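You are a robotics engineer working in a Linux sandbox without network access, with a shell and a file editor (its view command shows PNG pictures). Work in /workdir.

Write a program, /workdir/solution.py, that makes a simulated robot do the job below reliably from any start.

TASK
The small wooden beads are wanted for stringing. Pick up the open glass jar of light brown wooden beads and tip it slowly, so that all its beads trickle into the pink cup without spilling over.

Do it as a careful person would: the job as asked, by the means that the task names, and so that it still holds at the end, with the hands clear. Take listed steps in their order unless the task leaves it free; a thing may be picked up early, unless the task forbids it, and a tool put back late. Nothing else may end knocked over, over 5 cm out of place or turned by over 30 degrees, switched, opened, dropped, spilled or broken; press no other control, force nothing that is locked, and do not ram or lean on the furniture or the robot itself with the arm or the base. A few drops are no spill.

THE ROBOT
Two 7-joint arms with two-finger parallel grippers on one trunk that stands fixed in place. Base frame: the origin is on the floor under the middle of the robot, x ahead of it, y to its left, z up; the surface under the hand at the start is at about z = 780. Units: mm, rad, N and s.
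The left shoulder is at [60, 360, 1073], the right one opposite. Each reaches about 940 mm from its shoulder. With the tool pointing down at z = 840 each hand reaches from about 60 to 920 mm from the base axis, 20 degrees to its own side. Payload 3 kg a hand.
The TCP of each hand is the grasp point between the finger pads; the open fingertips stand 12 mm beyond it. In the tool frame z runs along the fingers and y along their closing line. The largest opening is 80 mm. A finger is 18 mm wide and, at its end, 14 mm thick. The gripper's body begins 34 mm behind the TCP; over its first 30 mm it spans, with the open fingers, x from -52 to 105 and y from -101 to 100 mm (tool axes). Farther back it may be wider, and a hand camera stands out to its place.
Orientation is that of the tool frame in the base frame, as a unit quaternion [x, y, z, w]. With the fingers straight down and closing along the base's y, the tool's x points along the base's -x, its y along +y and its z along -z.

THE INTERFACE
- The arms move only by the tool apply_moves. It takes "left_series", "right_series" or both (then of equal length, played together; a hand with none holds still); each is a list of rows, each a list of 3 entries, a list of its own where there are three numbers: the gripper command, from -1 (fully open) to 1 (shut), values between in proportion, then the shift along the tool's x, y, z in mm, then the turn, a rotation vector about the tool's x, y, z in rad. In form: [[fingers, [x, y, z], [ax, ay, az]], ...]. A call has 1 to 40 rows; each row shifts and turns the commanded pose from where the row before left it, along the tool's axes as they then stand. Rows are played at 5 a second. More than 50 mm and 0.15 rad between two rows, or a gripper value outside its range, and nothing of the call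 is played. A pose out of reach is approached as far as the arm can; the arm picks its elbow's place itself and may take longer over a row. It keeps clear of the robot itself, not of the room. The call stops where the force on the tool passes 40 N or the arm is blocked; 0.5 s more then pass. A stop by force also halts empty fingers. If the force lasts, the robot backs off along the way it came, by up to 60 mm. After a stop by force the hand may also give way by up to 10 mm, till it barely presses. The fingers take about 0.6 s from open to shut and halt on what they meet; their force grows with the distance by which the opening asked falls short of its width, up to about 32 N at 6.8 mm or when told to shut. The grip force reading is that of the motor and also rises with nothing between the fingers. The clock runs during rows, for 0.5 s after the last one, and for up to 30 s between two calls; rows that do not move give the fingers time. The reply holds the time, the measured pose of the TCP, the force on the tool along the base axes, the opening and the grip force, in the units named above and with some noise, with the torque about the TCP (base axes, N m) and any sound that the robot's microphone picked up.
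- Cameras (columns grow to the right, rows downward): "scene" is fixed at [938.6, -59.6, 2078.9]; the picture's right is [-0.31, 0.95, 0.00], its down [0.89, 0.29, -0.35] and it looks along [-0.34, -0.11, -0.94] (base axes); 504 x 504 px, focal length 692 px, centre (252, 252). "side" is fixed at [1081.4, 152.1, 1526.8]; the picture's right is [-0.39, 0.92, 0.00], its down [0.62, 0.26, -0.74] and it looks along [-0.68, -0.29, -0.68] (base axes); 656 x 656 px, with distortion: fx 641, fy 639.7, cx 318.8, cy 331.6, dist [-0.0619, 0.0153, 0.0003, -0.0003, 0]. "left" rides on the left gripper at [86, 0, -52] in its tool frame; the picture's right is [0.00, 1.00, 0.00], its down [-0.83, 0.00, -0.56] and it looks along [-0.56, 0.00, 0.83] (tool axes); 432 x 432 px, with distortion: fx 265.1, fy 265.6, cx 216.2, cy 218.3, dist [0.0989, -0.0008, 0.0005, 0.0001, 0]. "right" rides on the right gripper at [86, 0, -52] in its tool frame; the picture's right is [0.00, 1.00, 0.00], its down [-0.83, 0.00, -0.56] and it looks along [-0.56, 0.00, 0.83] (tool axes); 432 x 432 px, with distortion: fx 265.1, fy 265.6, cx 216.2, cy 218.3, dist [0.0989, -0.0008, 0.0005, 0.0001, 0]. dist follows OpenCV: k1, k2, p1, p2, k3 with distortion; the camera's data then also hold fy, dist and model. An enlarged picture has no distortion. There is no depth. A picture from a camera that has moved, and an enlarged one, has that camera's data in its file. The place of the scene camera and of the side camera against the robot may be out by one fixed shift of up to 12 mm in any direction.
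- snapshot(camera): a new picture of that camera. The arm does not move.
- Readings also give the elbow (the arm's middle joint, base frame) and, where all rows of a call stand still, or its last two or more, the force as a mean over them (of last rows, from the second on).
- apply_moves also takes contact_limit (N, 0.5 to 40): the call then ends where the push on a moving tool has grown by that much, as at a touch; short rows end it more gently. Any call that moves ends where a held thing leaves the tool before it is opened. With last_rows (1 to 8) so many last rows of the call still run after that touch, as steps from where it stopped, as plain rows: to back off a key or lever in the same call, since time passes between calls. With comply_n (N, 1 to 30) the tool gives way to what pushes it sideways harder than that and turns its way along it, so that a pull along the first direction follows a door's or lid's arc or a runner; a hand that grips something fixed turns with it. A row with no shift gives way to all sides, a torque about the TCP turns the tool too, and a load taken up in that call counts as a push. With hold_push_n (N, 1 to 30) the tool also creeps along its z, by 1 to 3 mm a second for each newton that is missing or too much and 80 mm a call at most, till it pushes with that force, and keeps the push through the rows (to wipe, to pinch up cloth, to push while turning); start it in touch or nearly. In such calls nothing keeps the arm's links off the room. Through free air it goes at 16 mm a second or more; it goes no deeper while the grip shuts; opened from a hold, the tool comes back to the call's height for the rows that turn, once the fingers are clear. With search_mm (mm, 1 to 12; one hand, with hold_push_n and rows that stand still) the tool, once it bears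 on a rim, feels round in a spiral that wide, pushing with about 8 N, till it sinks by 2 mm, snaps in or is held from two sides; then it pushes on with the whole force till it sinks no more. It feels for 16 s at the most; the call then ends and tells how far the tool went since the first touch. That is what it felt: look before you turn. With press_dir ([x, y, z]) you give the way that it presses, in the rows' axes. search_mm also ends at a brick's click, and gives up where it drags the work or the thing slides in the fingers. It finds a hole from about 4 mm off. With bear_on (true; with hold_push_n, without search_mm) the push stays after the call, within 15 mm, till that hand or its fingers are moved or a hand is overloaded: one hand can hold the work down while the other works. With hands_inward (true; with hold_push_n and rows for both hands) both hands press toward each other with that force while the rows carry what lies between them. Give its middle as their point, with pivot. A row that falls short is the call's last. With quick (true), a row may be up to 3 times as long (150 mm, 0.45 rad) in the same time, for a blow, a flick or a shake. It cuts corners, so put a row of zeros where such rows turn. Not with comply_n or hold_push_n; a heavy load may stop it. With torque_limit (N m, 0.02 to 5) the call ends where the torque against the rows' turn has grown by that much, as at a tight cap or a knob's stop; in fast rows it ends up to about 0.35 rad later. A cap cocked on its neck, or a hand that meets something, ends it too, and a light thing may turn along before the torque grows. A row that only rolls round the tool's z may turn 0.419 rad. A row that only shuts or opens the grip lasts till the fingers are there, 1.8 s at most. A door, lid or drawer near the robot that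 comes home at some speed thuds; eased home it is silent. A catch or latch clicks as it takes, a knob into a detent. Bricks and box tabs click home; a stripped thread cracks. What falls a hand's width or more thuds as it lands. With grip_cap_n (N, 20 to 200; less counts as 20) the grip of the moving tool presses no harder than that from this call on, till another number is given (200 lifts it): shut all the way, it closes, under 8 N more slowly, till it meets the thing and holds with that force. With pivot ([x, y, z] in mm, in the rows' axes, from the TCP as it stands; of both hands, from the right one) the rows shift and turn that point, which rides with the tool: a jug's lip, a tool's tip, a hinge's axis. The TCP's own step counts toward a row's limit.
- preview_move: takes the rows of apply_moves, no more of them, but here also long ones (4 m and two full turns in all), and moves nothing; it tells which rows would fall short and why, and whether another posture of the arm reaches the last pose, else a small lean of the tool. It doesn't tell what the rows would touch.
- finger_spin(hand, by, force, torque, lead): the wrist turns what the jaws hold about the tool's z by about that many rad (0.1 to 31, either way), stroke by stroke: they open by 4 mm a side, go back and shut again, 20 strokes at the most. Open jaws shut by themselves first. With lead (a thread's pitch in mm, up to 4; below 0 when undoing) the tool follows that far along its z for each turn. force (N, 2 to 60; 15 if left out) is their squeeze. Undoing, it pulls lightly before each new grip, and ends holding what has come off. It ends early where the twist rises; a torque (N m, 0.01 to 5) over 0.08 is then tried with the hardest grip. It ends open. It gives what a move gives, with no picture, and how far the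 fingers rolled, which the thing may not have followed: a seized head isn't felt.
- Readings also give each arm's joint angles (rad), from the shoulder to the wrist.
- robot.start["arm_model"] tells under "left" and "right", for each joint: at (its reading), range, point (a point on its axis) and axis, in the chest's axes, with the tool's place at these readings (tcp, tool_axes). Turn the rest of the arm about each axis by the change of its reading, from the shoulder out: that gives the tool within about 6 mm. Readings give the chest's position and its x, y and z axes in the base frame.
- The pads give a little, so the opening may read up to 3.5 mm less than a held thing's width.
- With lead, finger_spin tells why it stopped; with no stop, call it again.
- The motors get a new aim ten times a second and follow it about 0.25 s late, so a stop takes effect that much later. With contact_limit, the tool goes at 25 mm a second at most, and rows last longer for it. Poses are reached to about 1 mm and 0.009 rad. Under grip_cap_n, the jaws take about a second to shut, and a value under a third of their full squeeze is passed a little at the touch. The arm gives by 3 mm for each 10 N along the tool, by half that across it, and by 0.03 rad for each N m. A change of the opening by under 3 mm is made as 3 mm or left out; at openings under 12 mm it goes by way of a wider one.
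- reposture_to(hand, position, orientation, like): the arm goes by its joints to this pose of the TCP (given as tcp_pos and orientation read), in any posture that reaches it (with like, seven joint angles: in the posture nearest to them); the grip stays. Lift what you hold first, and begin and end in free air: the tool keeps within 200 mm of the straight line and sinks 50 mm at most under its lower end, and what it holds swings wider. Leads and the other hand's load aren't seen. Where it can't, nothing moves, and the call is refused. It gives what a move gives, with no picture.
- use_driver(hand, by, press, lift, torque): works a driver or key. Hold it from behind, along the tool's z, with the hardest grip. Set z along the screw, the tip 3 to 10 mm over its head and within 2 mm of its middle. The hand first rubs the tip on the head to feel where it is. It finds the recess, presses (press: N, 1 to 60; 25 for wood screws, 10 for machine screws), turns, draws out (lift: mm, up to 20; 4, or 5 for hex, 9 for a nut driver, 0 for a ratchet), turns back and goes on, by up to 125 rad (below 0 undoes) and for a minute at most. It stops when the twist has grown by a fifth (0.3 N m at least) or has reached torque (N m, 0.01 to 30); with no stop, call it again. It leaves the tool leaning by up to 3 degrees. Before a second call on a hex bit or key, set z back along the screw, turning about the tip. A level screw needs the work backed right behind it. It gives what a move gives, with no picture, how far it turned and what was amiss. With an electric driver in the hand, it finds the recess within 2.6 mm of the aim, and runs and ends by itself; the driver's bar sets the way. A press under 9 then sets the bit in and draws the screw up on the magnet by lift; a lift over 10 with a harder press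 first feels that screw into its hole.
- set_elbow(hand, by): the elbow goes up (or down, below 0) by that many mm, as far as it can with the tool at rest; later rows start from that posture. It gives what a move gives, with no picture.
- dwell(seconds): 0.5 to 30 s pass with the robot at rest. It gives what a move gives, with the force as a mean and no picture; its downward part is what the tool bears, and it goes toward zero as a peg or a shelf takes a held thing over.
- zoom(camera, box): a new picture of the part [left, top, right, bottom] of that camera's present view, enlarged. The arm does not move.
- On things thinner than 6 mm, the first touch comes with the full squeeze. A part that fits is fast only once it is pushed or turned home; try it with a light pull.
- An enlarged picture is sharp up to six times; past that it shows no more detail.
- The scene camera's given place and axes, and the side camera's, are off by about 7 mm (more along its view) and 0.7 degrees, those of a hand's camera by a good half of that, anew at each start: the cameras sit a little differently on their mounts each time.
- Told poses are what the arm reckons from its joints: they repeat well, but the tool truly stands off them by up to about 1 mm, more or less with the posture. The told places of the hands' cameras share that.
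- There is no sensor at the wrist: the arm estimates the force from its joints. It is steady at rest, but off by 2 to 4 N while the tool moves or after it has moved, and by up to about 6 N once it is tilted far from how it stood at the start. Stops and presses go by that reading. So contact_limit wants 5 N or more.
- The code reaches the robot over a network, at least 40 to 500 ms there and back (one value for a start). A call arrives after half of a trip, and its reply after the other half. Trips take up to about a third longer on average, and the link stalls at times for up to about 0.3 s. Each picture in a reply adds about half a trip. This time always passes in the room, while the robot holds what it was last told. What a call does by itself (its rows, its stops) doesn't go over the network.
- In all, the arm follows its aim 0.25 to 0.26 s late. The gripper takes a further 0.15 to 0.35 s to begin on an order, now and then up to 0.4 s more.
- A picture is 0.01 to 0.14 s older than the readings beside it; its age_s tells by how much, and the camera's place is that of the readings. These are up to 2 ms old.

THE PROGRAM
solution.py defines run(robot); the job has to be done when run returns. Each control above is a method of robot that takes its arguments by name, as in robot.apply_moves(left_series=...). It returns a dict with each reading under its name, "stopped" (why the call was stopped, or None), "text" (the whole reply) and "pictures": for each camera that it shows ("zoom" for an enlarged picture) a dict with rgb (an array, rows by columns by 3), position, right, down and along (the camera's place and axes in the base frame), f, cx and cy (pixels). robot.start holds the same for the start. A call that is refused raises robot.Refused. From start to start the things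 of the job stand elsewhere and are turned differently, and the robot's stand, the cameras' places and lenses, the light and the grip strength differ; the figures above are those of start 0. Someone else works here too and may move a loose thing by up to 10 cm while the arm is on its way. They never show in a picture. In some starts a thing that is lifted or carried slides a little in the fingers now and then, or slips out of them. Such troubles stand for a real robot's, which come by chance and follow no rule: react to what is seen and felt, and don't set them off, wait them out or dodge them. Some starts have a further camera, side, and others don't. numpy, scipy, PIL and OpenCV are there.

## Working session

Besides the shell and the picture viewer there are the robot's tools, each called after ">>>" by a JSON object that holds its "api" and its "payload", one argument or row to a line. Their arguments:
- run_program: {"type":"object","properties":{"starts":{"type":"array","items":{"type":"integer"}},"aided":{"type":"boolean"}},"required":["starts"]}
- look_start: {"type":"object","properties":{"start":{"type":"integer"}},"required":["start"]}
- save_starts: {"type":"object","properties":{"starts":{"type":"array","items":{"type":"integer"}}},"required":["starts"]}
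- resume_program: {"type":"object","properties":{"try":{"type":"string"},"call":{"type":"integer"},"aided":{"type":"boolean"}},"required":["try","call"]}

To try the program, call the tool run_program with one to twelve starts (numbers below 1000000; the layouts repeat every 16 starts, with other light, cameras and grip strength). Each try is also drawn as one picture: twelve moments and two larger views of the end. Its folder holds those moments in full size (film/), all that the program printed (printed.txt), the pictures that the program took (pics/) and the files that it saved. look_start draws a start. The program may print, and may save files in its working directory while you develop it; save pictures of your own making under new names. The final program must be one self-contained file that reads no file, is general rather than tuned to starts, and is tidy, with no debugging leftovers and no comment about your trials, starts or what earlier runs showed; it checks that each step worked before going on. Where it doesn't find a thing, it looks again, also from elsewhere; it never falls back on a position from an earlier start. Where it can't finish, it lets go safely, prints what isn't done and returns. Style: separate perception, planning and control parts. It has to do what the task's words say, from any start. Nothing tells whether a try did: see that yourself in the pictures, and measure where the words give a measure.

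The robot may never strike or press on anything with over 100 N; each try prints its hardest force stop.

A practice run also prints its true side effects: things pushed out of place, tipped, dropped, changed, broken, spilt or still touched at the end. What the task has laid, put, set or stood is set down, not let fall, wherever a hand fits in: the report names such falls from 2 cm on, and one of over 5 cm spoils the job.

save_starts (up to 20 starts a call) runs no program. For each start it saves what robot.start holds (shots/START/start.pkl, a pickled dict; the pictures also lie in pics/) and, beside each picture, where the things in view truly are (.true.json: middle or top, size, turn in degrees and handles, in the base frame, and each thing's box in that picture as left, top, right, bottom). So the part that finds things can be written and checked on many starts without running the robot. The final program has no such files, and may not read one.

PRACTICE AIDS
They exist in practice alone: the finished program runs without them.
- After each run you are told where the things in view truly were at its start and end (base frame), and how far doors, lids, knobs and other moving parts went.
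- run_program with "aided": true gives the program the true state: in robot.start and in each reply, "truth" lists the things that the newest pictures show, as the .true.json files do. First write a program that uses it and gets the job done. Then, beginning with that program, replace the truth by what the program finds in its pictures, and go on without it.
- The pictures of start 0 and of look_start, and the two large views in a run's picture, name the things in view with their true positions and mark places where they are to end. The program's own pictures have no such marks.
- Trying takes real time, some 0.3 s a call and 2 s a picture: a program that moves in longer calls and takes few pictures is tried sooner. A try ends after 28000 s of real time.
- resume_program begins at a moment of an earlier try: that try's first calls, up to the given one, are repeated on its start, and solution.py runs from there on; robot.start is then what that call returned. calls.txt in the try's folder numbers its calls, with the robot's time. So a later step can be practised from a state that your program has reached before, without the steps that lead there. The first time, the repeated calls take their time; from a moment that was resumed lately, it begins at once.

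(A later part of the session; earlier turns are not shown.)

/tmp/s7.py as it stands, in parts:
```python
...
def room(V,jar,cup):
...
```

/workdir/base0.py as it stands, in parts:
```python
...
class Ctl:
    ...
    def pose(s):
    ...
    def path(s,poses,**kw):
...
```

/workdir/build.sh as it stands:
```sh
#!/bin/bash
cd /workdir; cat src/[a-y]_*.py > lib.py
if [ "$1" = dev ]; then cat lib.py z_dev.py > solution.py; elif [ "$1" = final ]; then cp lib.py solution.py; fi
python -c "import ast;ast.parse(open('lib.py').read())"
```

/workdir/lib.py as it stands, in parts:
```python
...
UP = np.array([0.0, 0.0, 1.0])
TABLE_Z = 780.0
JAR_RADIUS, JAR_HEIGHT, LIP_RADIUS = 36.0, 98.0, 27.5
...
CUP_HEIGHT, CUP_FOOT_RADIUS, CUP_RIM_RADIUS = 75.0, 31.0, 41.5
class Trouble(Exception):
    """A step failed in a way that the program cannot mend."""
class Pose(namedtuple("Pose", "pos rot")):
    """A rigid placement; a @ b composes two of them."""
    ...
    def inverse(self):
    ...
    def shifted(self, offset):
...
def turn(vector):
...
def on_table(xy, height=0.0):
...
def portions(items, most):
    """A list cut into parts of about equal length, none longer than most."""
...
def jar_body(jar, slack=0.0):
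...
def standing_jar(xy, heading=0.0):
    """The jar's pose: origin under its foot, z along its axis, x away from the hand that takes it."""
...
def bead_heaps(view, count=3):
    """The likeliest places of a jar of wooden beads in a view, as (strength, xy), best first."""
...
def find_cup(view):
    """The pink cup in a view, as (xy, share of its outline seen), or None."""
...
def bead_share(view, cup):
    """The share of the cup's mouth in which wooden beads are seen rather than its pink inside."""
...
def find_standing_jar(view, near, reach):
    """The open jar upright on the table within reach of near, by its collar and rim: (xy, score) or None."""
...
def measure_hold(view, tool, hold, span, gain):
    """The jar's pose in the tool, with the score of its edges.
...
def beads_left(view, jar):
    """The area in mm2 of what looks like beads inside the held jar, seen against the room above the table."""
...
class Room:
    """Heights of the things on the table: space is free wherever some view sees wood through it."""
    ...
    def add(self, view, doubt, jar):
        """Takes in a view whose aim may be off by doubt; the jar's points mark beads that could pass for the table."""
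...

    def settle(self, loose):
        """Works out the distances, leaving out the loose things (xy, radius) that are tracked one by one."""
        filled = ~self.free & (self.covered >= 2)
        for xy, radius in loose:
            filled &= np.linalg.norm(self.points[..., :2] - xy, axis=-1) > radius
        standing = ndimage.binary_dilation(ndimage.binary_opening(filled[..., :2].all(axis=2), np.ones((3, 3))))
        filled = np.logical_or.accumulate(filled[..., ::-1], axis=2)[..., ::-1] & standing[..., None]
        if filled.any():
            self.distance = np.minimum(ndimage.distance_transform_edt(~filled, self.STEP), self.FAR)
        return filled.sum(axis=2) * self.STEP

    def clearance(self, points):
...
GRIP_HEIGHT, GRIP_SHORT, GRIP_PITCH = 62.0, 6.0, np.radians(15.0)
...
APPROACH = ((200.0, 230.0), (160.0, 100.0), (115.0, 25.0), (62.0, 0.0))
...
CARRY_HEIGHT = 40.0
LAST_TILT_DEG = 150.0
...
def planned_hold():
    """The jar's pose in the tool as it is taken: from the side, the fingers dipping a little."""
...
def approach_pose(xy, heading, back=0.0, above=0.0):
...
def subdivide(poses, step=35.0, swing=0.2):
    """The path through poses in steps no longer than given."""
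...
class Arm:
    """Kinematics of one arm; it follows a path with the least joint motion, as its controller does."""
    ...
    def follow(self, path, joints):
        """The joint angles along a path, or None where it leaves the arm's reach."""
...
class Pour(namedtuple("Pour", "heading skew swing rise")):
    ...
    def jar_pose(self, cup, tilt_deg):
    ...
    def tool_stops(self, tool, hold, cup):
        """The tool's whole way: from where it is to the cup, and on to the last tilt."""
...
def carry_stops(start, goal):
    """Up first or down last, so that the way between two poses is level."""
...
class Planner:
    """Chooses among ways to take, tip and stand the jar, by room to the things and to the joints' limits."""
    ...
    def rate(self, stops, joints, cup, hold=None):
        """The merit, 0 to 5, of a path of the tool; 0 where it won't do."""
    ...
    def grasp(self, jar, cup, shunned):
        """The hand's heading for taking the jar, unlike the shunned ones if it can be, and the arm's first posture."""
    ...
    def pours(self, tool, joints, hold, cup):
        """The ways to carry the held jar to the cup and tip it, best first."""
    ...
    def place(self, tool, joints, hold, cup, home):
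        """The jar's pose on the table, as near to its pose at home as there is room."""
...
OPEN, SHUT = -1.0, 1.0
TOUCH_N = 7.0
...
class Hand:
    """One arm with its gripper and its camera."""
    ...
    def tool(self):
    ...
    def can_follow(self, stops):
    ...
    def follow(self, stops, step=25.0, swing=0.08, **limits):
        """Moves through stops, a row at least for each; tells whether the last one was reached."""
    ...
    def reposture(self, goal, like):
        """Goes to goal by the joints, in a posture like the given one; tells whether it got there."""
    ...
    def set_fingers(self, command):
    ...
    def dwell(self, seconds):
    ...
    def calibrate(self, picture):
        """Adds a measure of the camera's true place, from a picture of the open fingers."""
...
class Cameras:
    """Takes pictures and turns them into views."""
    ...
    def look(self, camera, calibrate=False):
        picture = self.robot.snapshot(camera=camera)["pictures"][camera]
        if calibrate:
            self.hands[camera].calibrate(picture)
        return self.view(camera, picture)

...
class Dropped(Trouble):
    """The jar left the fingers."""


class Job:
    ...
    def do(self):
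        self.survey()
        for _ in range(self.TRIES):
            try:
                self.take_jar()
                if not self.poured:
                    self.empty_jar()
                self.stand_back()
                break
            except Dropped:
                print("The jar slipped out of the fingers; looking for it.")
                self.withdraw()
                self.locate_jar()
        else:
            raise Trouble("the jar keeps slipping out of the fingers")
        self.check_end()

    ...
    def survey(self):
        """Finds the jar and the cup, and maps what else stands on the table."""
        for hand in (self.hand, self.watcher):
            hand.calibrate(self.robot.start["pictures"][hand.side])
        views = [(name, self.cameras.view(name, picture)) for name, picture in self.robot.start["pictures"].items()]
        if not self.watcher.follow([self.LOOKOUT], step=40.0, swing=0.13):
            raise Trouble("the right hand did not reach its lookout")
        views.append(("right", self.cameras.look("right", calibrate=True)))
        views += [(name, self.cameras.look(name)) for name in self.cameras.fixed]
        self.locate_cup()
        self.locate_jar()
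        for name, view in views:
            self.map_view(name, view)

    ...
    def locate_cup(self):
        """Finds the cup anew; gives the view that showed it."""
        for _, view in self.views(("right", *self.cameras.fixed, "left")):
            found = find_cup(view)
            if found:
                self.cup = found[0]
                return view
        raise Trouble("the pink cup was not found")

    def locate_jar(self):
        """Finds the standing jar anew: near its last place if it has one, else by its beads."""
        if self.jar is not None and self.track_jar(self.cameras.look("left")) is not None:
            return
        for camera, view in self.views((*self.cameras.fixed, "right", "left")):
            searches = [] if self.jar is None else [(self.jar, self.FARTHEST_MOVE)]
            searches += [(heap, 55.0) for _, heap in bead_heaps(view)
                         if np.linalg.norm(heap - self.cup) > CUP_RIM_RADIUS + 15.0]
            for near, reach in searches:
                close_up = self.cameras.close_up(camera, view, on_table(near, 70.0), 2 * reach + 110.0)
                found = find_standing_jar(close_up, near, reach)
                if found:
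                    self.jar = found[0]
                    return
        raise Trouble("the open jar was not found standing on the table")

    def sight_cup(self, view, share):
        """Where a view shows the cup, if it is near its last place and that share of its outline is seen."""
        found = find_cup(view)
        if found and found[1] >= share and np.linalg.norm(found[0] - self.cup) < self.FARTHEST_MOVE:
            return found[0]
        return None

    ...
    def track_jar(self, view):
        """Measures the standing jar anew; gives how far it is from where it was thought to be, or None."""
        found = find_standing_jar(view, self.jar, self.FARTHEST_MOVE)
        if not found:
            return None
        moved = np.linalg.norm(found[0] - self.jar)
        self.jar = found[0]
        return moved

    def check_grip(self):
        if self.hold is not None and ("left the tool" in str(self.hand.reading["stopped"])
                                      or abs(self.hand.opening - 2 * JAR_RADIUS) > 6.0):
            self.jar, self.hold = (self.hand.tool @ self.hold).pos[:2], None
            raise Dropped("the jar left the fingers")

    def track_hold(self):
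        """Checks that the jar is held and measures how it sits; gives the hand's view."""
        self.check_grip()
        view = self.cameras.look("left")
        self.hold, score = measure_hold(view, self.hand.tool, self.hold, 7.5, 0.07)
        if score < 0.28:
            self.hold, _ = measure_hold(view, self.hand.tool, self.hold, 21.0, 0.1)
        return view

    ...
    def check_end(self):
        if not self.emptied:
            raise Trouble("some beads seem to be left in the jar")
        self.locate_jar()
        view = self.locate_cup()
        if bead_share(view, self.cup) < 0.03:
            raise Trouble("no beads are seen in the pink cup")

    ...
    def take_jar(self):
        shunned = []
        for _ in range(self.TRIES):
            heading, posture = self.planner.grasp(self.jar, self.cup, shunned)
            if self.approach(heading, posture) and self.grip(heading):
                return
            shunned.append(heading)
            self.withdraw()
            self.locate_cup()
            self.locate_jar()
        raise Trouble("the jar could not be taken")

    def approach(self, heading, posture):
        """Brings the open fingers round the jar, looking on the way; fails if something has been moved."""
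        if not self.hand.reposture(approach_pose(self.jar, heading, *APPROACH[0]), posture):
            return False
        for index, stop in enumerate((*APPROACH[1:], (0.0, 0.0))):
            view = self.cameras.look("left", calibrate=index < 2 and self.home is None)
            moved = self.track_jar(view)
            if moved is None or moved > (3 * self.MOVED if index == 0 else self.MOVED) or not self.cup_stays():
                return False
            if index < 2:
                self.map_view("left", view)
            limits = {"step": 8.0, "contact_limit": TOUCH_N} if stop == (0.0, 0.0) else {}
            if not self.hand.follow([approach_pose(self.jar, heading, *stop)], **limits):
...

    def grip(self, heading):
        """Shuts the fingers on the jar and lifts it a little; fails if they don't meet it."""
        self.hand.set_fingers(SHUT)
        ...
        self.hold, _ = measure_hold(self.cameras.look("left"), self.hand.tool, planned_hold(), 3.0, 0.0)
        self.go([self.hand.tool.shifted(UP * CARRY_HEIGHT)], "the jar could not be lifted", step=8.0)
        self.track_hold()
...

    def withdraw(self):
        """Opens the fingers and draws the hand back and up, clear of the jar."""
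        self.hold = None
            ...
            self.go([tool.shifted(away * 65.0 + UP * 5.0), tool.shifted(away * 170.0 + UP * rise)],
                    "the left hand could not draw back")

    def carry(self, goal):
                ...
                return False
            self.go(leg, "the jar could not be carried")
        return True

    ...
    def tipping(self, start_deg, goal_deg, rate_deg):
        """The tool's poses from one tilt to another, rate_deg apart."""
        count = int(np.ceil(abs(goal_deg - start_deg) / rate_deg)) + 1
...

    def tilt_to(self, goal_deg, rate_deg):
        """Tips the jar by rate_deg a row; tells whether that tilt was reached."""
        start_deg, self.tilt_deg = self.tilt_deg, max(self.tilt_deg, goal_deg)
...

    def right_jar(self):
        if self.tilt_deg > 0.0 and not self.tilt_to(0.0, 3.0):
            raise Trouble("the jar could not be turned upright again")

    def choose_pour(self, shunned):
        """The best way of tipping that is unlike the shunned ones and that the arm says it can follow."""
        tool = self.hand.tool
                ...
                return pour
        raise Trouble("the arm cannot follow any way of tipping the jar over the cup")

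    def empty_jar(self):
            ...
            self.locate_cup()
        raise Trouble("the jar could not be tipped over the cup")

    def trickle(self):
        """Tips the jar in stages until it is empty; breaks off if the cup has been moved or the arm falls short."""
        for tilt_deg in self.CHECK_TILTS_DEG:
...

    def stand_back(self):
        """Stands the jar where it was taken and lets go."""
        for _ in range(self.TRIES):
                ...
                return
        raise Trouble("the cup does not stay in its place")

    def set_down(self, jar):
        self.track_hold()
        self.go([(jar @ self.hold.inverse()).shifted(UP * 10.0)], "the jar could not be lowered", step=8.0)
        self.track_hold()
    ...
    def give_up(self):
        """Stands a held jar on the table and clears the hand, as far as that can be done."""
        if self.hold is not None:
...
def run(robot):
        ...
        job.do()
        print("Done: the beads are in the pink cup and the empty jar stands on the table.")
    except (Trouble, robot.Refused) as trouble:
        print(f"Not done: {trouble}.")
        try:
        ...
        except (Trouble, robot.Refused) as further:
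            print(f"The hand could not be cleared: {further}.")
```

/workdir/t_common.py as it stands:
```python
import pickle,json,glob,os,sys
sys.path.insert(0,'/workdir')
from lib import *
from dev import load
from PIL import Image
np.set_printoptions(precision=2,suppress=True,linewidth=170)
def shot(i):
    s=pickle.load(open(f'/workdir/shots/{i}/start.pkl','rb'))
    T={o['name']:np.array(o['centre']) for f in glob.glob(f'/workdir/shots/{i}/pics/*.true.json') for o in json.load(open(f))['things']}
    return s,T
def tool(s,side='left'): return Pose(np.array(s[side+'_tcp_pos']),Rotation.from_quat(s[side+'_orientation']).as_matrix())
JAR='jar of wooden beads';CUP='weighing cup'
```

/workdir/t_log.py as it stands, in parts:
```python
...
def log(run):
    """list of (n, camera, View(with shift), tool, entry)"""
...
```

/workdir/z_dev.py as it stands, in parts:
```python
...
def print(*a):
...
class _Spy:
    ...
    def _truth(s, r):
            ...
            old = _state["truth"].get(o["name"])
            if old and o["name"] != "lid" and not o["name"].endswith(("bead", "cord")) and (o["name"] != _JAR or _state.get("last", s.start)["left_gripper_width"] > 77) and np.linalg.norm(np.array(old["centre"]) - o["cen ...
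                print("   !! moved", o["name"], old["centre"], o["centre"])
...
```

View /workdir/view/m1.png

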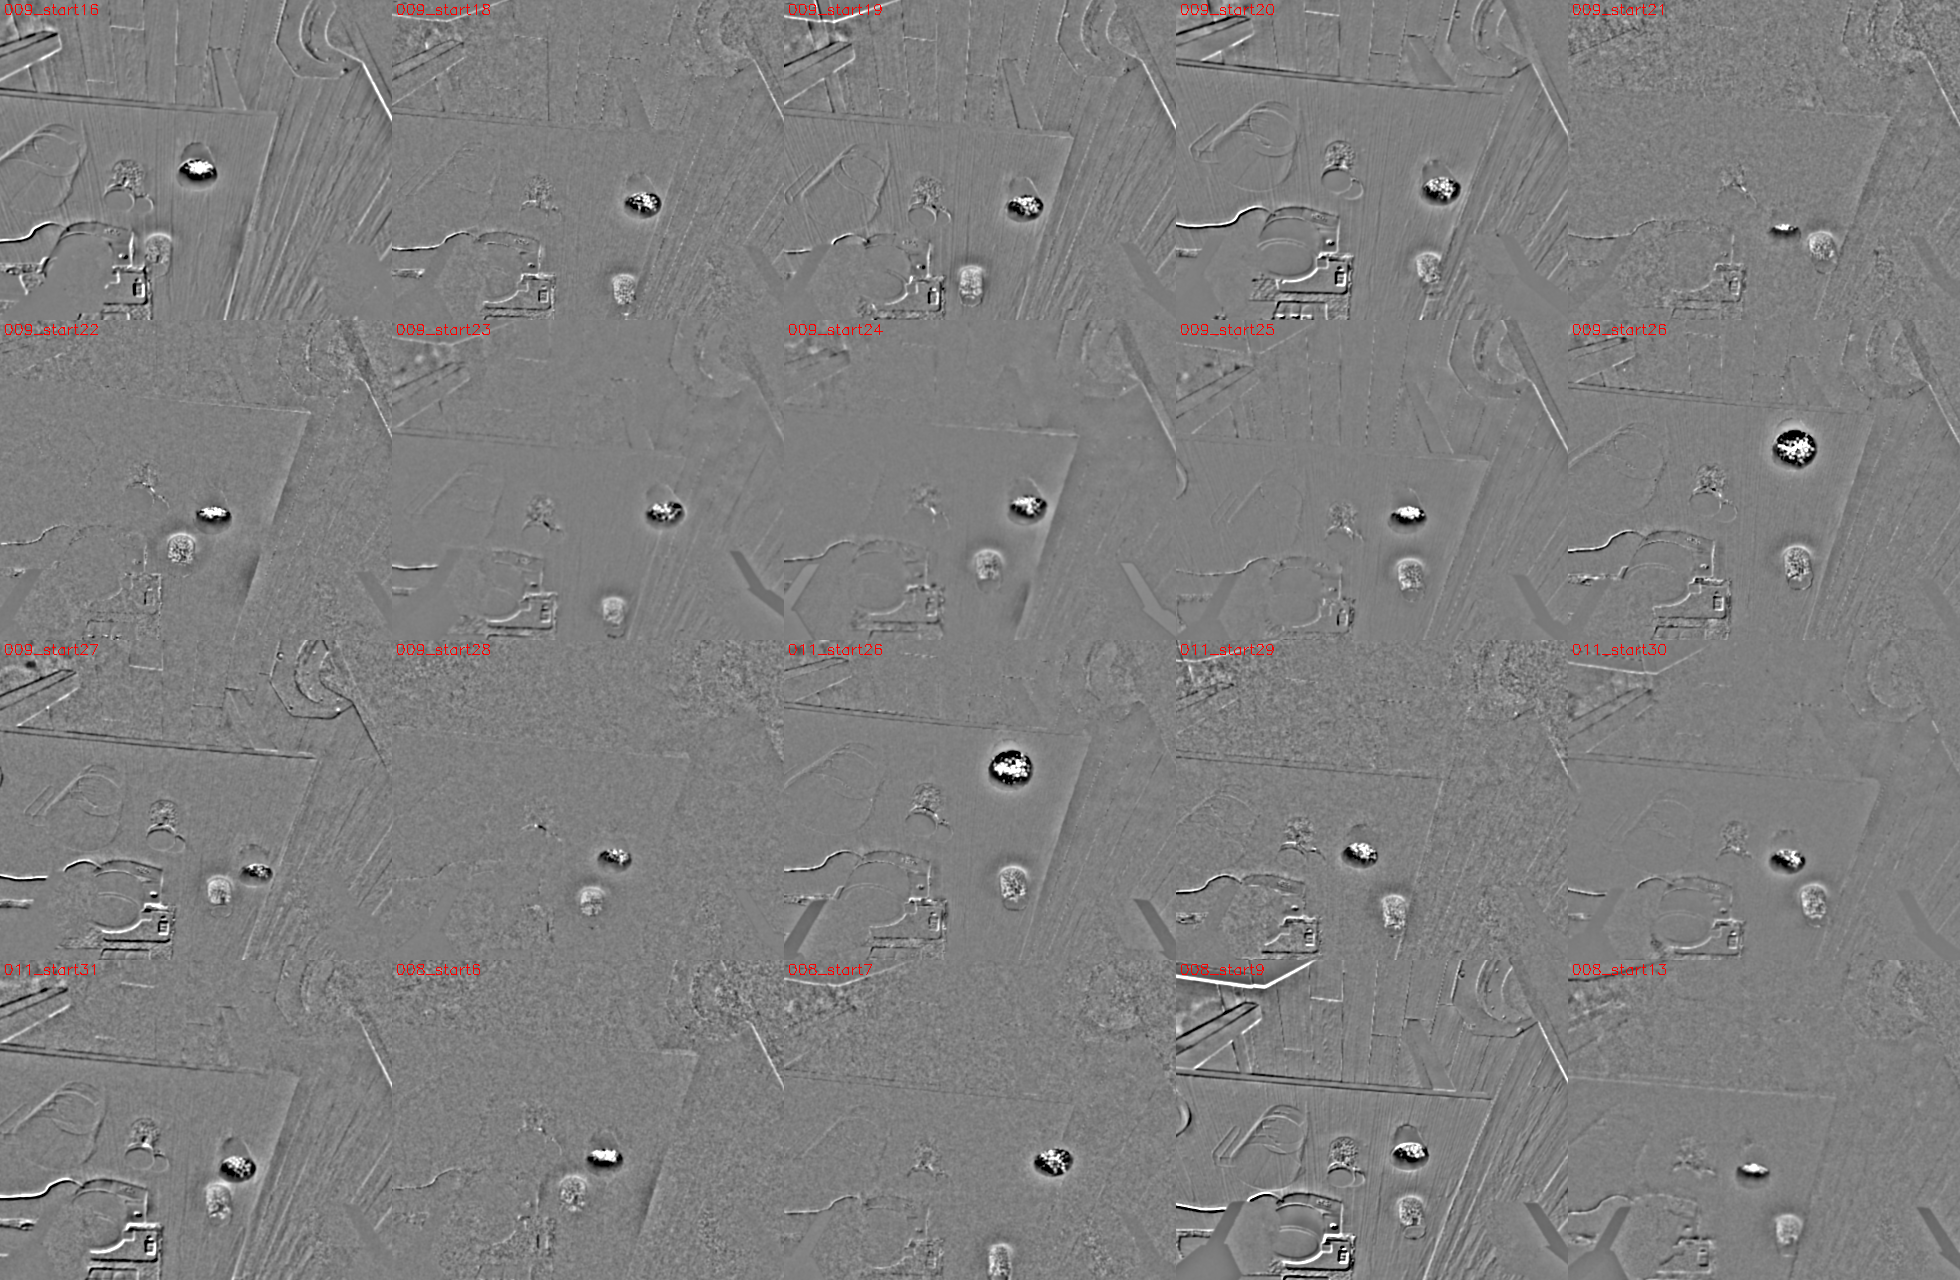

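```bash
cd /workdir && grep -A16 -m1 "plan pour" runs/008_start13/printed.txt | cut -c1-130; cat > /tmp/c1.py <<'E'
import sys; sys.path.insert(0,"/workdir")
from t_log import *
from multiprocessing import Pool
def one(run):
    out=[]
    for e in log(run):
        if e['kind']!='snapshot' or e['cam'] not in('left','right') or CUP not in e['T']: continue
        held=e['raw']['left_gripper_width']<77
        tilt=np.degrees(np.arccos((tool(e['raw'])@planned_hold()).rot[2,2])) if held else -1
        f=find_cup(e['view'])
        out.append((run,e['n'],e['cam'],round(tilt),f and round(f[1],2),f and np.round(f[0]-e['T'][CUP]['centre'][:2],1)))
    return out
if __name__=='__main__':
    runs=[os.path.basename(d) for d in sorted(glob.glob('/workdir/runs/0*')) if d[-12:].find('00')>=0 or 1]; runs=[r for r in runs if r[:3] in('007','008','009','011')]
    R=sum(Pool(2).map(one,runs),[]); pickle.dump(R,open('/tmp/cups.pkl','wb'))
    for cam,share in(('right',0.6),('left',0.45)):
        X=[r for r in R if r[2]==cam and r[4] and r[4]>=share and (cam=='right' or 0<=r[3]<95)]
        print(cam,len(X),np.percentile([np.linalg.norm(r[5]) for r in X],[50,90,99,100]).round(1))
        seen=set()
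        for r in sorted(X,key=lambda r:-np.linalg.norm(r[5])):
            if r[0] not in seen and len(seen)<6: seen.add(r[0]); print('  ',r)
    for lo,hi in((0,5),(20,40),(45,60),(60,75),(75,86),(86,95),(95,180)):
        X=[r for r in R if r[2]=='left' and lo<=r[3]<hi]; Y=[r for r in R if r[2]=='right' and lo<=r[3]<hi]
        print(lo,hi,'left',len(X),sum(bool(r[4] and r[4]>=0.45) for r in X),'min share',min([r[4] or 0 for r in X]),'right',len(Y),sum(bool(r[4] and r[4]>=0.6) for r in Y))
E
python /tmp/c1.py
```

```text
   plan pour: [-108.0, -25.0, -10.0, 90.0] (11.7s)
   [27] find_cup: [ 632.  -172.5] share 1.00 err [1.  1.5] (0.1s)
#28 apply_moves t=52.3 stop=None L=[706.5, -89.3, 972.3] F=[0.2, 1.4, -2.6] w=69.4 g=30.2 q=[0.267, 0.955, 0.173, 1.162, 1.257, 1.
   [29] measure_hold: score 0.40 slide [-0.4 -0.2  0.5] pivot -0.5 tilt 0.4 true tilt 0 err(tool) [-0.4 -0.6 -0.7] (1.1s)
   [29] find_cup: [ 657.7 -166.3] share 0.46 err [26.7  7.7] (0.1s)
#30 apply_moves t=54.9 stop=None L=[705.9, -88.9, 972.8] F=[2.6, 0.6, -2.1] w=69.4 g=29.7 q=[0.267, 0.953, 0.173, 1.164, 1.257, 1.
   [31] measure_hold: score 0.43 slide [-0.4 -0.2  0.5] pivot -0.5 tilt 0.3 true tilt 1 err(tool) [-0.  -0.7 -1.3] (1.1s)
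   [32] find_cup: [ 633.  -171.3] share 1.00 err [2.  2.7] (0.1s)
   [33] find_cup: [ 632.8 -171.4] share 1.00 err [1.8 2.6] (0.1s)
   merit 4.27 (20, 29, np.float64(0.16))
   plan pour: [-93.0, -25.0, -35.0, 0.0] (2.9s)
   [34] find_cup: [ 632.7 -171.3] share 1.00 err [1.7 2.7] (0.1s)
#35 apply_moves t=64.0 stop=None L=[682.3, -71.7, 882.6] F=[0.5, 0.4, -1.6] w=69.4 g=29.1 q=[0.265, 0.876, 0.188, 1.513, 1.536, 1.
   [36] measure_hold: score 0.39 slide [-6.5 -0.2  0.6] pivot -6.7 tilt 6.3 true tilt 3 err(tool) [-0.1 -0.3 -2.8] (0.8s)
   [36] find_cup: [ 631.5 -174.1] share 0.71 err [ 0.5 -0.1] (0.1s)
#37 apply_moves t=69.4 stop=None L=[675.4, -84.9, 902.8] F=[0.4, 0.5, -1.8] w=69.4 g=29.8 q=[0.445, 0.731, 0.094, 1.587, 1.332, 0.
   [38] measure_hold: score 0.41 slide [-5.2 -0.8 -1.8] pivot -6.4 tilt 29.7 true tilt 29 err(tool) [ 6.  -0.9 -5.3] (0.9s)
right 553 [ 3.6  6.6  9.2 10.5]
   ('011_start30', 63, 'right', 0, 1.0, array([5.2, 9.1]))
   ('008_start7', 10, 'right', -1, 0.96, array([5.4, 7.4]))
   ('009_start27', 2, 'right', -1, 1.0, array([ 5.4, -5.8]))
   ('011_start29', 65, 'right', 0, 1.0, array([5.5, 4.9]))
   ('009_start23', 10, 'right', -1, 1.0, array([-3.9,  5.4]))
   ('007_start3', 55, 'right', 1, 1.0, array([5. , 3.4]))
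left 288 [ 1.2  2.5  6.  27.8]
   ('008_start13', 29, 'left', 1, 0.46, array([26.7,  7.7]))
   ('008_start14', 23, 'left', 0, 0.92, array([-3.1, -6. ]))
   ('009_start25', 32, 'left', 1, 0.67, array([-3.4, -3.6]))
   ('009_start24', 61, 'left', 2, 0.58, array([-3.5, -2.2]))
   ('011_start31', 44, 'left', 0, 0.71, array([-1.8, -3.6]))
   ('011_start30', 44, 'left', 0, 0.92, array([-2.5, -2.4]))
0 5 left 212 100 min share 0 right 184 184
20 40 left 39 39 min share 0.67 right 0 0
45 60 left 39 39 min share 0.54 right 0 0
60 75 left 37 37 min share 0.54 right 0 0
75 86 left 34 34 min share 0.5 right 0 0
86 95 left 33 33 min share 0.5 right 0 0
95 180 left 182 116 min share 0 right 116 100
```

```bash
cd /workdir && python - <<'E'
def sub(f,a,b):
    s=open(f).read(); assert s.count(a)==1,(f,a,s.count(a)); open(f,'w').write(s.replace(a,b))
f='src/e_room.py'
sub(f,'''    def settle(self, loose):
        """Works out the distances, leaving out the loose things (xy, radius) that are tracked one by one."""
        filled = ~self.free & (self.covered >= 2)
        for xy, radius in loose:
            filled &= np.linalg.norm(self.points[..., :2] - xy, axis=-1) > radius
''','''    def leave_out(self, xy, radius):
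        """Frees the space of a thing that is tracked by itself."""
        self.free |= np.linalg.norm(self.points[..., :2] - xy, axis=-1) < radius

    def settle(self):
        """Works out the distances to what stands on the table."""
        filled = ~self.free & (self.covered >= 2)
''')
sub(f,"        return filled.sum(axis=2) * self.STEP\n","")
E
cat > src/h_job.py <<'E'


class Dropped(Trouble):
    """The jar left the fingers."""


class Tracker:
    """What is known of the jar, the cup and the room, kept up to date by looking."""

    LOOKOUT = Pose(np.array([380.0, -430.0, 1230.0]), turn(UP * np.radians(50.0)) @ np.diag([-1.0, 1.0, -1.0]))
    ASIDE = np.array([520.0, 400.0, 1200.0])
    MOVED, FARTHEST_MOVE = 15.0, 140.0

    def __init__(self, robot, hand, watcher):
        self.start, self.hand, self.watcher = robot.start, hand, watcher
        self.cameras = Cameras(robot, (hand, watcher))
        self.room = Room()
        self.jar = self.cup = None  # where they stand
        self.cup_from_afar = None  # the cup's place as the lookout sees it, with that camera's own error
        self.hold = None  # the jar's pose in the tool, while it is held

    def survey(self):
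        """Posts the right hand as a lookout, finds the jar and the cup, and maps what else stands on the table."""
        for hand in (self.hand, self.watcher):
            hand.calibrate(self.start["pictures"][hand.side])
        views = [(name, self.cameras.view(name, picture)) for name, picture in self.start["pictures"].items()]
        if not (self.watcher.follow([self.LOOKOUT], step=40.0, swing=0.13)
                or self.watcher.reposture(self.LOOKOUT, self.watcher.joints)):
            raise Trouble("the right hand did not reach its lookout")
        views.append(("right", self.cameras.look("right", calibrate=True)))
        views += [(name, self.cameras.look(name)) for name in self.cameras.fixed]
        self.locate_cup()
        self.locate_jar()
        for name, view in views:
            self.map_view(name, view)

    def map_view(self, camera, view):
        self.room.add(view, 18.0 if camera in self.cameras.fixed else 8.0, jar_body(standing_jar(self.jar), 15.0))
        self.room.leave_out(self.jar, JAR_RADIUS + 34.0)
        self.room.leave_out(self.cup, CUP_RIM_RADIUS + 22.0)
        self.room.settle()

    def views(self, cameras):
        """Views from one camera after another; then again, with the empty left hand moved out of the way."""
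        yield from ((camera, self.cameras.look(camera)) for camera in cameras)
        if self.hold is None:
            self.hand.follow([Pose(self.ASIDE, self.hand.tool.rot)], step=40.0)
            yield from ((camera, self.cameras.look(camera)) for camera in cameras)

    def locate_cup(self):
        """Finds the cup anew."""
        for _, view in self.views(("right", *self.cameras.fixed, "left")):
            found = find_cup(view)
            if found:
                self.cup = self.cup_from_afar = found[0]
                return
        raise Trouble("the pink cup was not found")

    def sight_cup(self, view, share):
        """Where a view shows the cup, if it is near its last place and that share of its outline is seen."""
        found = find_cup(view)
        if found and found[1] >= share and np.linalg.norm(found[0] - self.cup) < self.FARTHEST_MOVE:
            return found[0]
        return None

    def cup_stays(self, if_hidden=True):
        """Whether the lookout sees the cup where it saw it before; a new place is noted."""
        seen = self.sight_cup(self.cameras.look("right"), 0.6)
        if seen is None:
            return if_hidden
        if np.linalg.norm(seen - self.cup_from_afar) < self.MOVED:
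            return True
        self.cup = self.cup_from_afar = seen
        return False

    def aim_at_cup(self, view):
        """Takes the cup's exact place from the left hand's near view; fails if the cup has been moved."""
        seen = self.sight_cup(view, 0.45)
        if seen is None or np.linalg.norm(seen - self.cup) > 1.5 * self.MOVED:
            return self.cup_stays(if_hidden=False)
        self.cup = seen
        return True

    def cup_has_beads(self):
        for _, view in self.views(("right", *self.cameras.fixed, "left")):
            seen = self.sight_cup(view, 0.6)
            if seen is not None and bead_share(view, seen) > 0.03:
                return True
        return False

    def locate_jar(self):
        """Finds the standing jar anew: near its last place if it has one, else by its beads."""
        if self.jar is not None and self.track_jar(self.cameras.look("left")) is not None:
            return
        for camera, view in self.views((*self.cameras.fixed, "right", "left")):
            searches = [] if self.jar is None else [(self.jar, self.FARTHEST_MOVE)]
            searches += [(heap, 55.0) for _, heap in bead_heaps(view)
                         if np.linalg.norm(heap - self.cup) > CUP_RIM_RADIUS + 15.0]
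            for near, reach in searches:
                close_up = self.cameras.close_up(camera, view, on_table(near, 70.0), 2 * reach + 110.0)
                found = find_standing_jar(close_up, near, reach)
                if found:
                    self.jar = found[0]
                    return
        raise Trouble("the open jar was not found standing on the table")

    def track_jar(self, view):
        """Measures the standing jar anew; gives how far it is from where it was thought to be, or None."""
        found = find_standing_jar(view, self.jar, self.FARTHEST_MOVE)
        if not found:
            return None
        moved = np.linalg.norm(found[0] - self.jar)
        self.jar = found[0]
        return moved

    def note_grip(self):
        """Measures how the jar sits in the fingers that have just shut on it."""
        self.hold, _ = measure_hold(self.cameras.look("left"), self.hand.tool, planned_hold(), 3.0, 0.0)

    def check_grip(self):
        if self.hold is not None and ("left the tool" in str(self.hand.reading["stopped"])
                                      or abs(self.hand.opening - 2 * JAR_RADIUS) > 6.0):
            self.jar, self.hold = (self.hand.tool @ self.hold).pos[:2], None
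            raise Dropped("the jar left the fingers")

    def track_hold(self):
        """Checks that the jar is held and measures how it sits; gives the hand's view."""
        self.check_grip()
        view = self.cameras.look("left")
        self.hold, score = measure_hold(view, self.hand.tool, self.hold, 7.5, 0.07)
        if score < 0.28:
            self.hold, _ = measure_hold(view, self.hand.tool, self.hold, 21.0, 0.1)
        return view

    def held_jar(self):
        return self.hand.tool @ self.hold

    def jar_is_empty(self):
        view = self.track_hold()
        return beads_left(view, self.held_jar()) < 12.0


class Job:
    """The steps of the job."""

    CHECK_TILTS_DEG = (30.0, 52.0, 68.0, 80.0, 92.0, 104.0, 116.0, 128.0, 140.0, LAST_TILT_DEG)
    FURTHER_TILTS_DEG = (158.0, 165.0, 165.0)
    CUP_IN_VIEW_DEG = (20.0, 95.0)
    TRICKLE_FROM_DEG = 68.0
    TRIES = 6

    def __init__(self, robot):
        self.hand = Hand(robot, "left")
        self.known = Tracker(robot, self.hand, Hand(robot, "right"))
        self.planner = Planner(Arm(robot.start, "left"), self.known.room)
        self.home = None  # the jar's pose where it was first taken
        self.pour = self.pour_cup = None  # the way of tipping, and the place that it aims at
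        self.tilt_deg = 0.0
        self.poured = self.emptied = False

    def do(self):
        self.known.survey()
        for _ in range(self.TRIES):
            try:
                self.take_jar()
                if not self.poured:
                    self.empty_jar()
                self.stand_back()
                break
            except Dropped:
                print("The jar slipped out of the fingers; looking for it.")
                self.withdraw()
                self.known.locate_jar()
        else:
            raise Trouble("the jar keeps slipping out of the fingers")
        self.check_end()

    def go(self, stops, complaint, **options):
        reached = self.hand.follow(stops, **options)
        self.known.check_grip()
        if not reached:
            raise Trouble(complaint)

    def take_jar(self):
        shunned = []
        for _ in range(self.TRIES):
            heading, posture = self.planner.grasp(self.known.jar, self.known.cup, shunned)
            if self.approach(heading, posture) and self.grip(heading):
                return
            shunned.append(heading)
            self.withdraw()
            self.known.locate_cup()
            self.known.locate_jar()
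        raise Trouble("the jar could not be taken")

    def approach(self, heading, posture):
        """Brings the open fingers round the jar, looking on the way; fails if something has been moved."""
        known = self.known
        if not self.hand.reposture(approach_pose(known.jar, heading, *APPROACH[0]), posture):
            return False
        for index, stop in enumerate((*APPROACH[1:], (0.0, 0.0))):
            is_far = index < 2
            view = known.cameras.look("left", calibrate=is_far and self.home is None)
            moved = known.track_jar(view)
            if moved is None or moved > known.MOVED * (3 if index == 0 else 1) or not known.cup_stays():
                return False
            if is_far:
                known.map_view("left", view)
            limits = {"step": 8.0, "contact_limit": TOUCH_N} if stop == (0.0, 0.0) else {}
            if not self.hand.follow([approach_pose(known.jar, heading, *stop)], **limits):
                return False
        moved = known.track_jar(known.cameras.look("left"))
        return moved is not None and moved < 6.0

    def grip(self, heading):
        """Shuts the fingers on the jar and lifts it a little; fails if they don't meet it."""
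        self.hand.set_fingers(SHUT)
        if abs(self.hand.opening - 2 * JAR_RADIUS) > 4.0:
            return False
        self.home = self.home or standing_jar(self.known.jar, heading)
        self.known.note_grip()
        self.go([self.hand.tool.shifted(UP * CARRY_HEIGHT)], "the jar could not be lifted", step=8.0)
        self.known.track_hold()
        return True

    def withdraw(self):
        """Opens the fingers and draws the hand back and up, clear of the jar."""
        self.known.hold = None
        if self.hand.fingers != OPEN:
            self.hand.set_fingers(OPEN)
        tool = self.hand.tool
        away = -tool.rot[:, 2] * [1.0, 1.0, 0.0] if self.tilt_deg < 20.0 else np.zeros(3)
        rise = TABLE_Z + GRIP_HEIGHT + APPROACH[0][1] - tool.pos[2]
        self.tilt_deg = 0.0
        if rise > 10.0:
            self.go([tool.shifted(away * 65.0 + UP * 5.0), tool.shifted(away * 170.0 + UP * rise)],
                    "the left hand could not draw back")

    def tool_for(self, jar):
        """The tool's pose that puts the held jar in a given pose."""
        return jar @ self.known.hold.inverse()

    def carry(self, jar):
        """Carries the upright jar to a pose in short legs; breaks off if the cup has been moved."""
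        path = subdivide(carry_stops(self.hand.tool, self.tool_for(jar)), 16.0, 0.075)[1:]
        for leg in portions(path, 6):
            if not self.known.cup_stays():
                return False
            self.go(leg, "the jar could not be carried")
        return True

    def empty_jar(self):
        shunned = []
        for _ in range(self.TRIES):
            self.pour, self.pour_cup = self.choose_pour(shunned), self.known.cup
            if self.carry(self.pour.jar_pose(self.pour_cup, 0.0)):
                self.poured = self.trickle()
                self.right_jar()
                shunned.append(self.pour)
            self.known.track_hold()
            if self.poured:
                return
            self.known.locate_cup()
        raise Trouble("the jar could not be tipped over the cup")

    def choose_pour(self, shunned):
        """The best way of tipping that is unlike the shunned ones and that the arm says it can follow."""
        tool, hold, cup = self.hand.tool, self.known.hold, self.known.cup
        for pour in self.planner.pours(tool, self.hand.joints, hold, cup):
            if (not any(np.allclose(pour, other, atol=0.1) for other in shunned)
                    and self.hand.can_follow(pour.tool_stops(tool, hold, cup))):
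                return pour
        raise Trouble("the arm cannot follow any way of tipping the jar over the cup")

    def trickle(self):
        """Tips the jar in stages until it is empty; breaks off if the cup has been moved or the arm falls short."""
        for tilt_deg in self.CHECK_TILTS_DEG:
            view = self.known.track_hold()
            in_view = self.CUP_IN_VIEW_DEG[0] < self.tilt_deg < self.CUP_IN_VIEW_DEG[1]
            if not (self.known.aim_at_cup(view) if in_view else self.known.cup_stays()):
                return False
            self.pour_cup = self.known.cup
            if not self.tilt_to(tilt_deg, 2.0 if tilt_deg <= self.TRICKLE_FROM_DEG else 0.8):
                return False
        self.emptied = self.drain()
        return True

    def drain(self):
        """Lets the last beads run, rocking the jar and tipping it further if some stay; tells whether all left."""
        for tilt_deg in self.FURTHER_TILTS_DEG:
            self.hand.dwell(1.5)
            if self.known.jar_is_empty():
                return True
            self.tilt_to(LAST_TILT_DEG - 20.0, 2.0)
            further = self.tipping(self.tilt_deg, tilt_deg, 8.0)
            has_room = self.planner.rate(further, self.hand.joints, self.known.cup, self.known.hold) > 0.0
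            self.tilt_to(tilt_deg if has_room and self.hand.can_follow(further) else LAST_TILT_DEG, 1.5)
        self.hand.dwell(1.5)
        return self.known.jar_is_empty()

    def tipping(self, start_deg, goal_deg, rate_deg):
        """The tool's poses from one tilt to another, rate_deg apart."""
        tilts = np.linspace(start_deg, goal_deg, int(np.ceil(abs(goal_deg - start_deg) / rate_deg)) + 1)
        return [self.tool_for(self.pour.jar_pose(self.pour_cup, tilt)) for tilt in tilts]

    def tilt_to(self, goal_deg, rate_deg):
        """Tips the jar by rate_deg a row; tells whether that tilt was reached."""
        start_deg, self.tilt_deg = self.tilt_deg, max(self.tilt_deg, goal_deg)
        reached = self.hand.follow(self.tipping(start_deg, goal_deg, rate_deg), step=12.0, swing=0.12)
        self.known.check_grip()
        self.tilt_deg = goal_deg if reached else np.degrees(np.arccos(self.known.held_jar().rot[2, 2]))
        return reached

    def right_jar(self):
        if self.tilt_deg > 0.0 and not self.tilt_to(0.0, 3.0):
            raise Trouble("the jar could not be turned upright again")

    def stand_back(self):
        """Stands the jar where it was taken and lets go."""
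        for _ in range(self.TRIES):
            jar = self.planner.place(self.hand.tool, self.hand.joints, self.known.hold, self.known.cup, self.home)
            if self.carry(jar.shifted(UP * CARRY_HEIGHT)):
                self.set_down(jar)
                return
        raise Trouble("the cup does not stay in its place")

    def set_down(self, jar):
        """Lowers the jar until the table bears it, and lets go."""
        self.known.track_hold()
        self.go([self.tool_for(jar.shifted(UP * 10.0))], "the jar could not be lowered", step=8.0)
        self.known.track_hold()
        down = self.tool_for(jar)
        for _ in range(3):
            self.hand.follow([down.shifted(-UP * 3.0)], step=1.5, contact_limit=TOUCH_N)
            self.known.check_grip()
            if self.hand.tool.pos[2] < down.pos[2] + 2.5:
                break
        self.known.jar = jar.pos[:2]
        self.withdraw()

    def check_end(self):
        if not self.emptied:
            raise Trouble("some beads seem to be left in the jar")
        self.known.locate_jar()
        if not self.known.cup_has_beads():
            raise Trouble("the pink cup is not seen standing with beads in it")

    def give_up(self):
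        """Stands a held jar on the table and clears the hand, as far as that can be done."""
        try:
            if self.known.hold is not None:
                self.right_jar()
                self.stand_back()
        except Dropped:
            print("The jar slipped out of the fingers.")
        self.withdraw()


def run(robot):
    job = Job(robot)
    try:
        job.do()
        print("Done: the beads are in the pink cup and the empty jar stands on the table.")
    except (Trouble, robot.Refused) as trouble:
        print(f"Not done: {trouble}.")
        try:
            job.give_up()
        except (Trouble, robot.Refused) as further:
            print(f"The hand could not be cleared: {further}.")
E
./build.sh dev; awk 'length>120{print FILENAME": "FNR}' lib.py; python -m pyflakes lib.py 2>&1 | head; python - <<'E'
import re
s=open('/workdir/lib.py').read()
for n in re.findall(r'def (\w+)',s)+re.findall(r'^\s*([A-Z_]{3,})\b',s,re.M):
    if len(re.findall(r'\b'+n+r'\b',s))<2: print('unused',n)
E
```

```text
python3.13: No module named pyflakes
unused __matmul__
```

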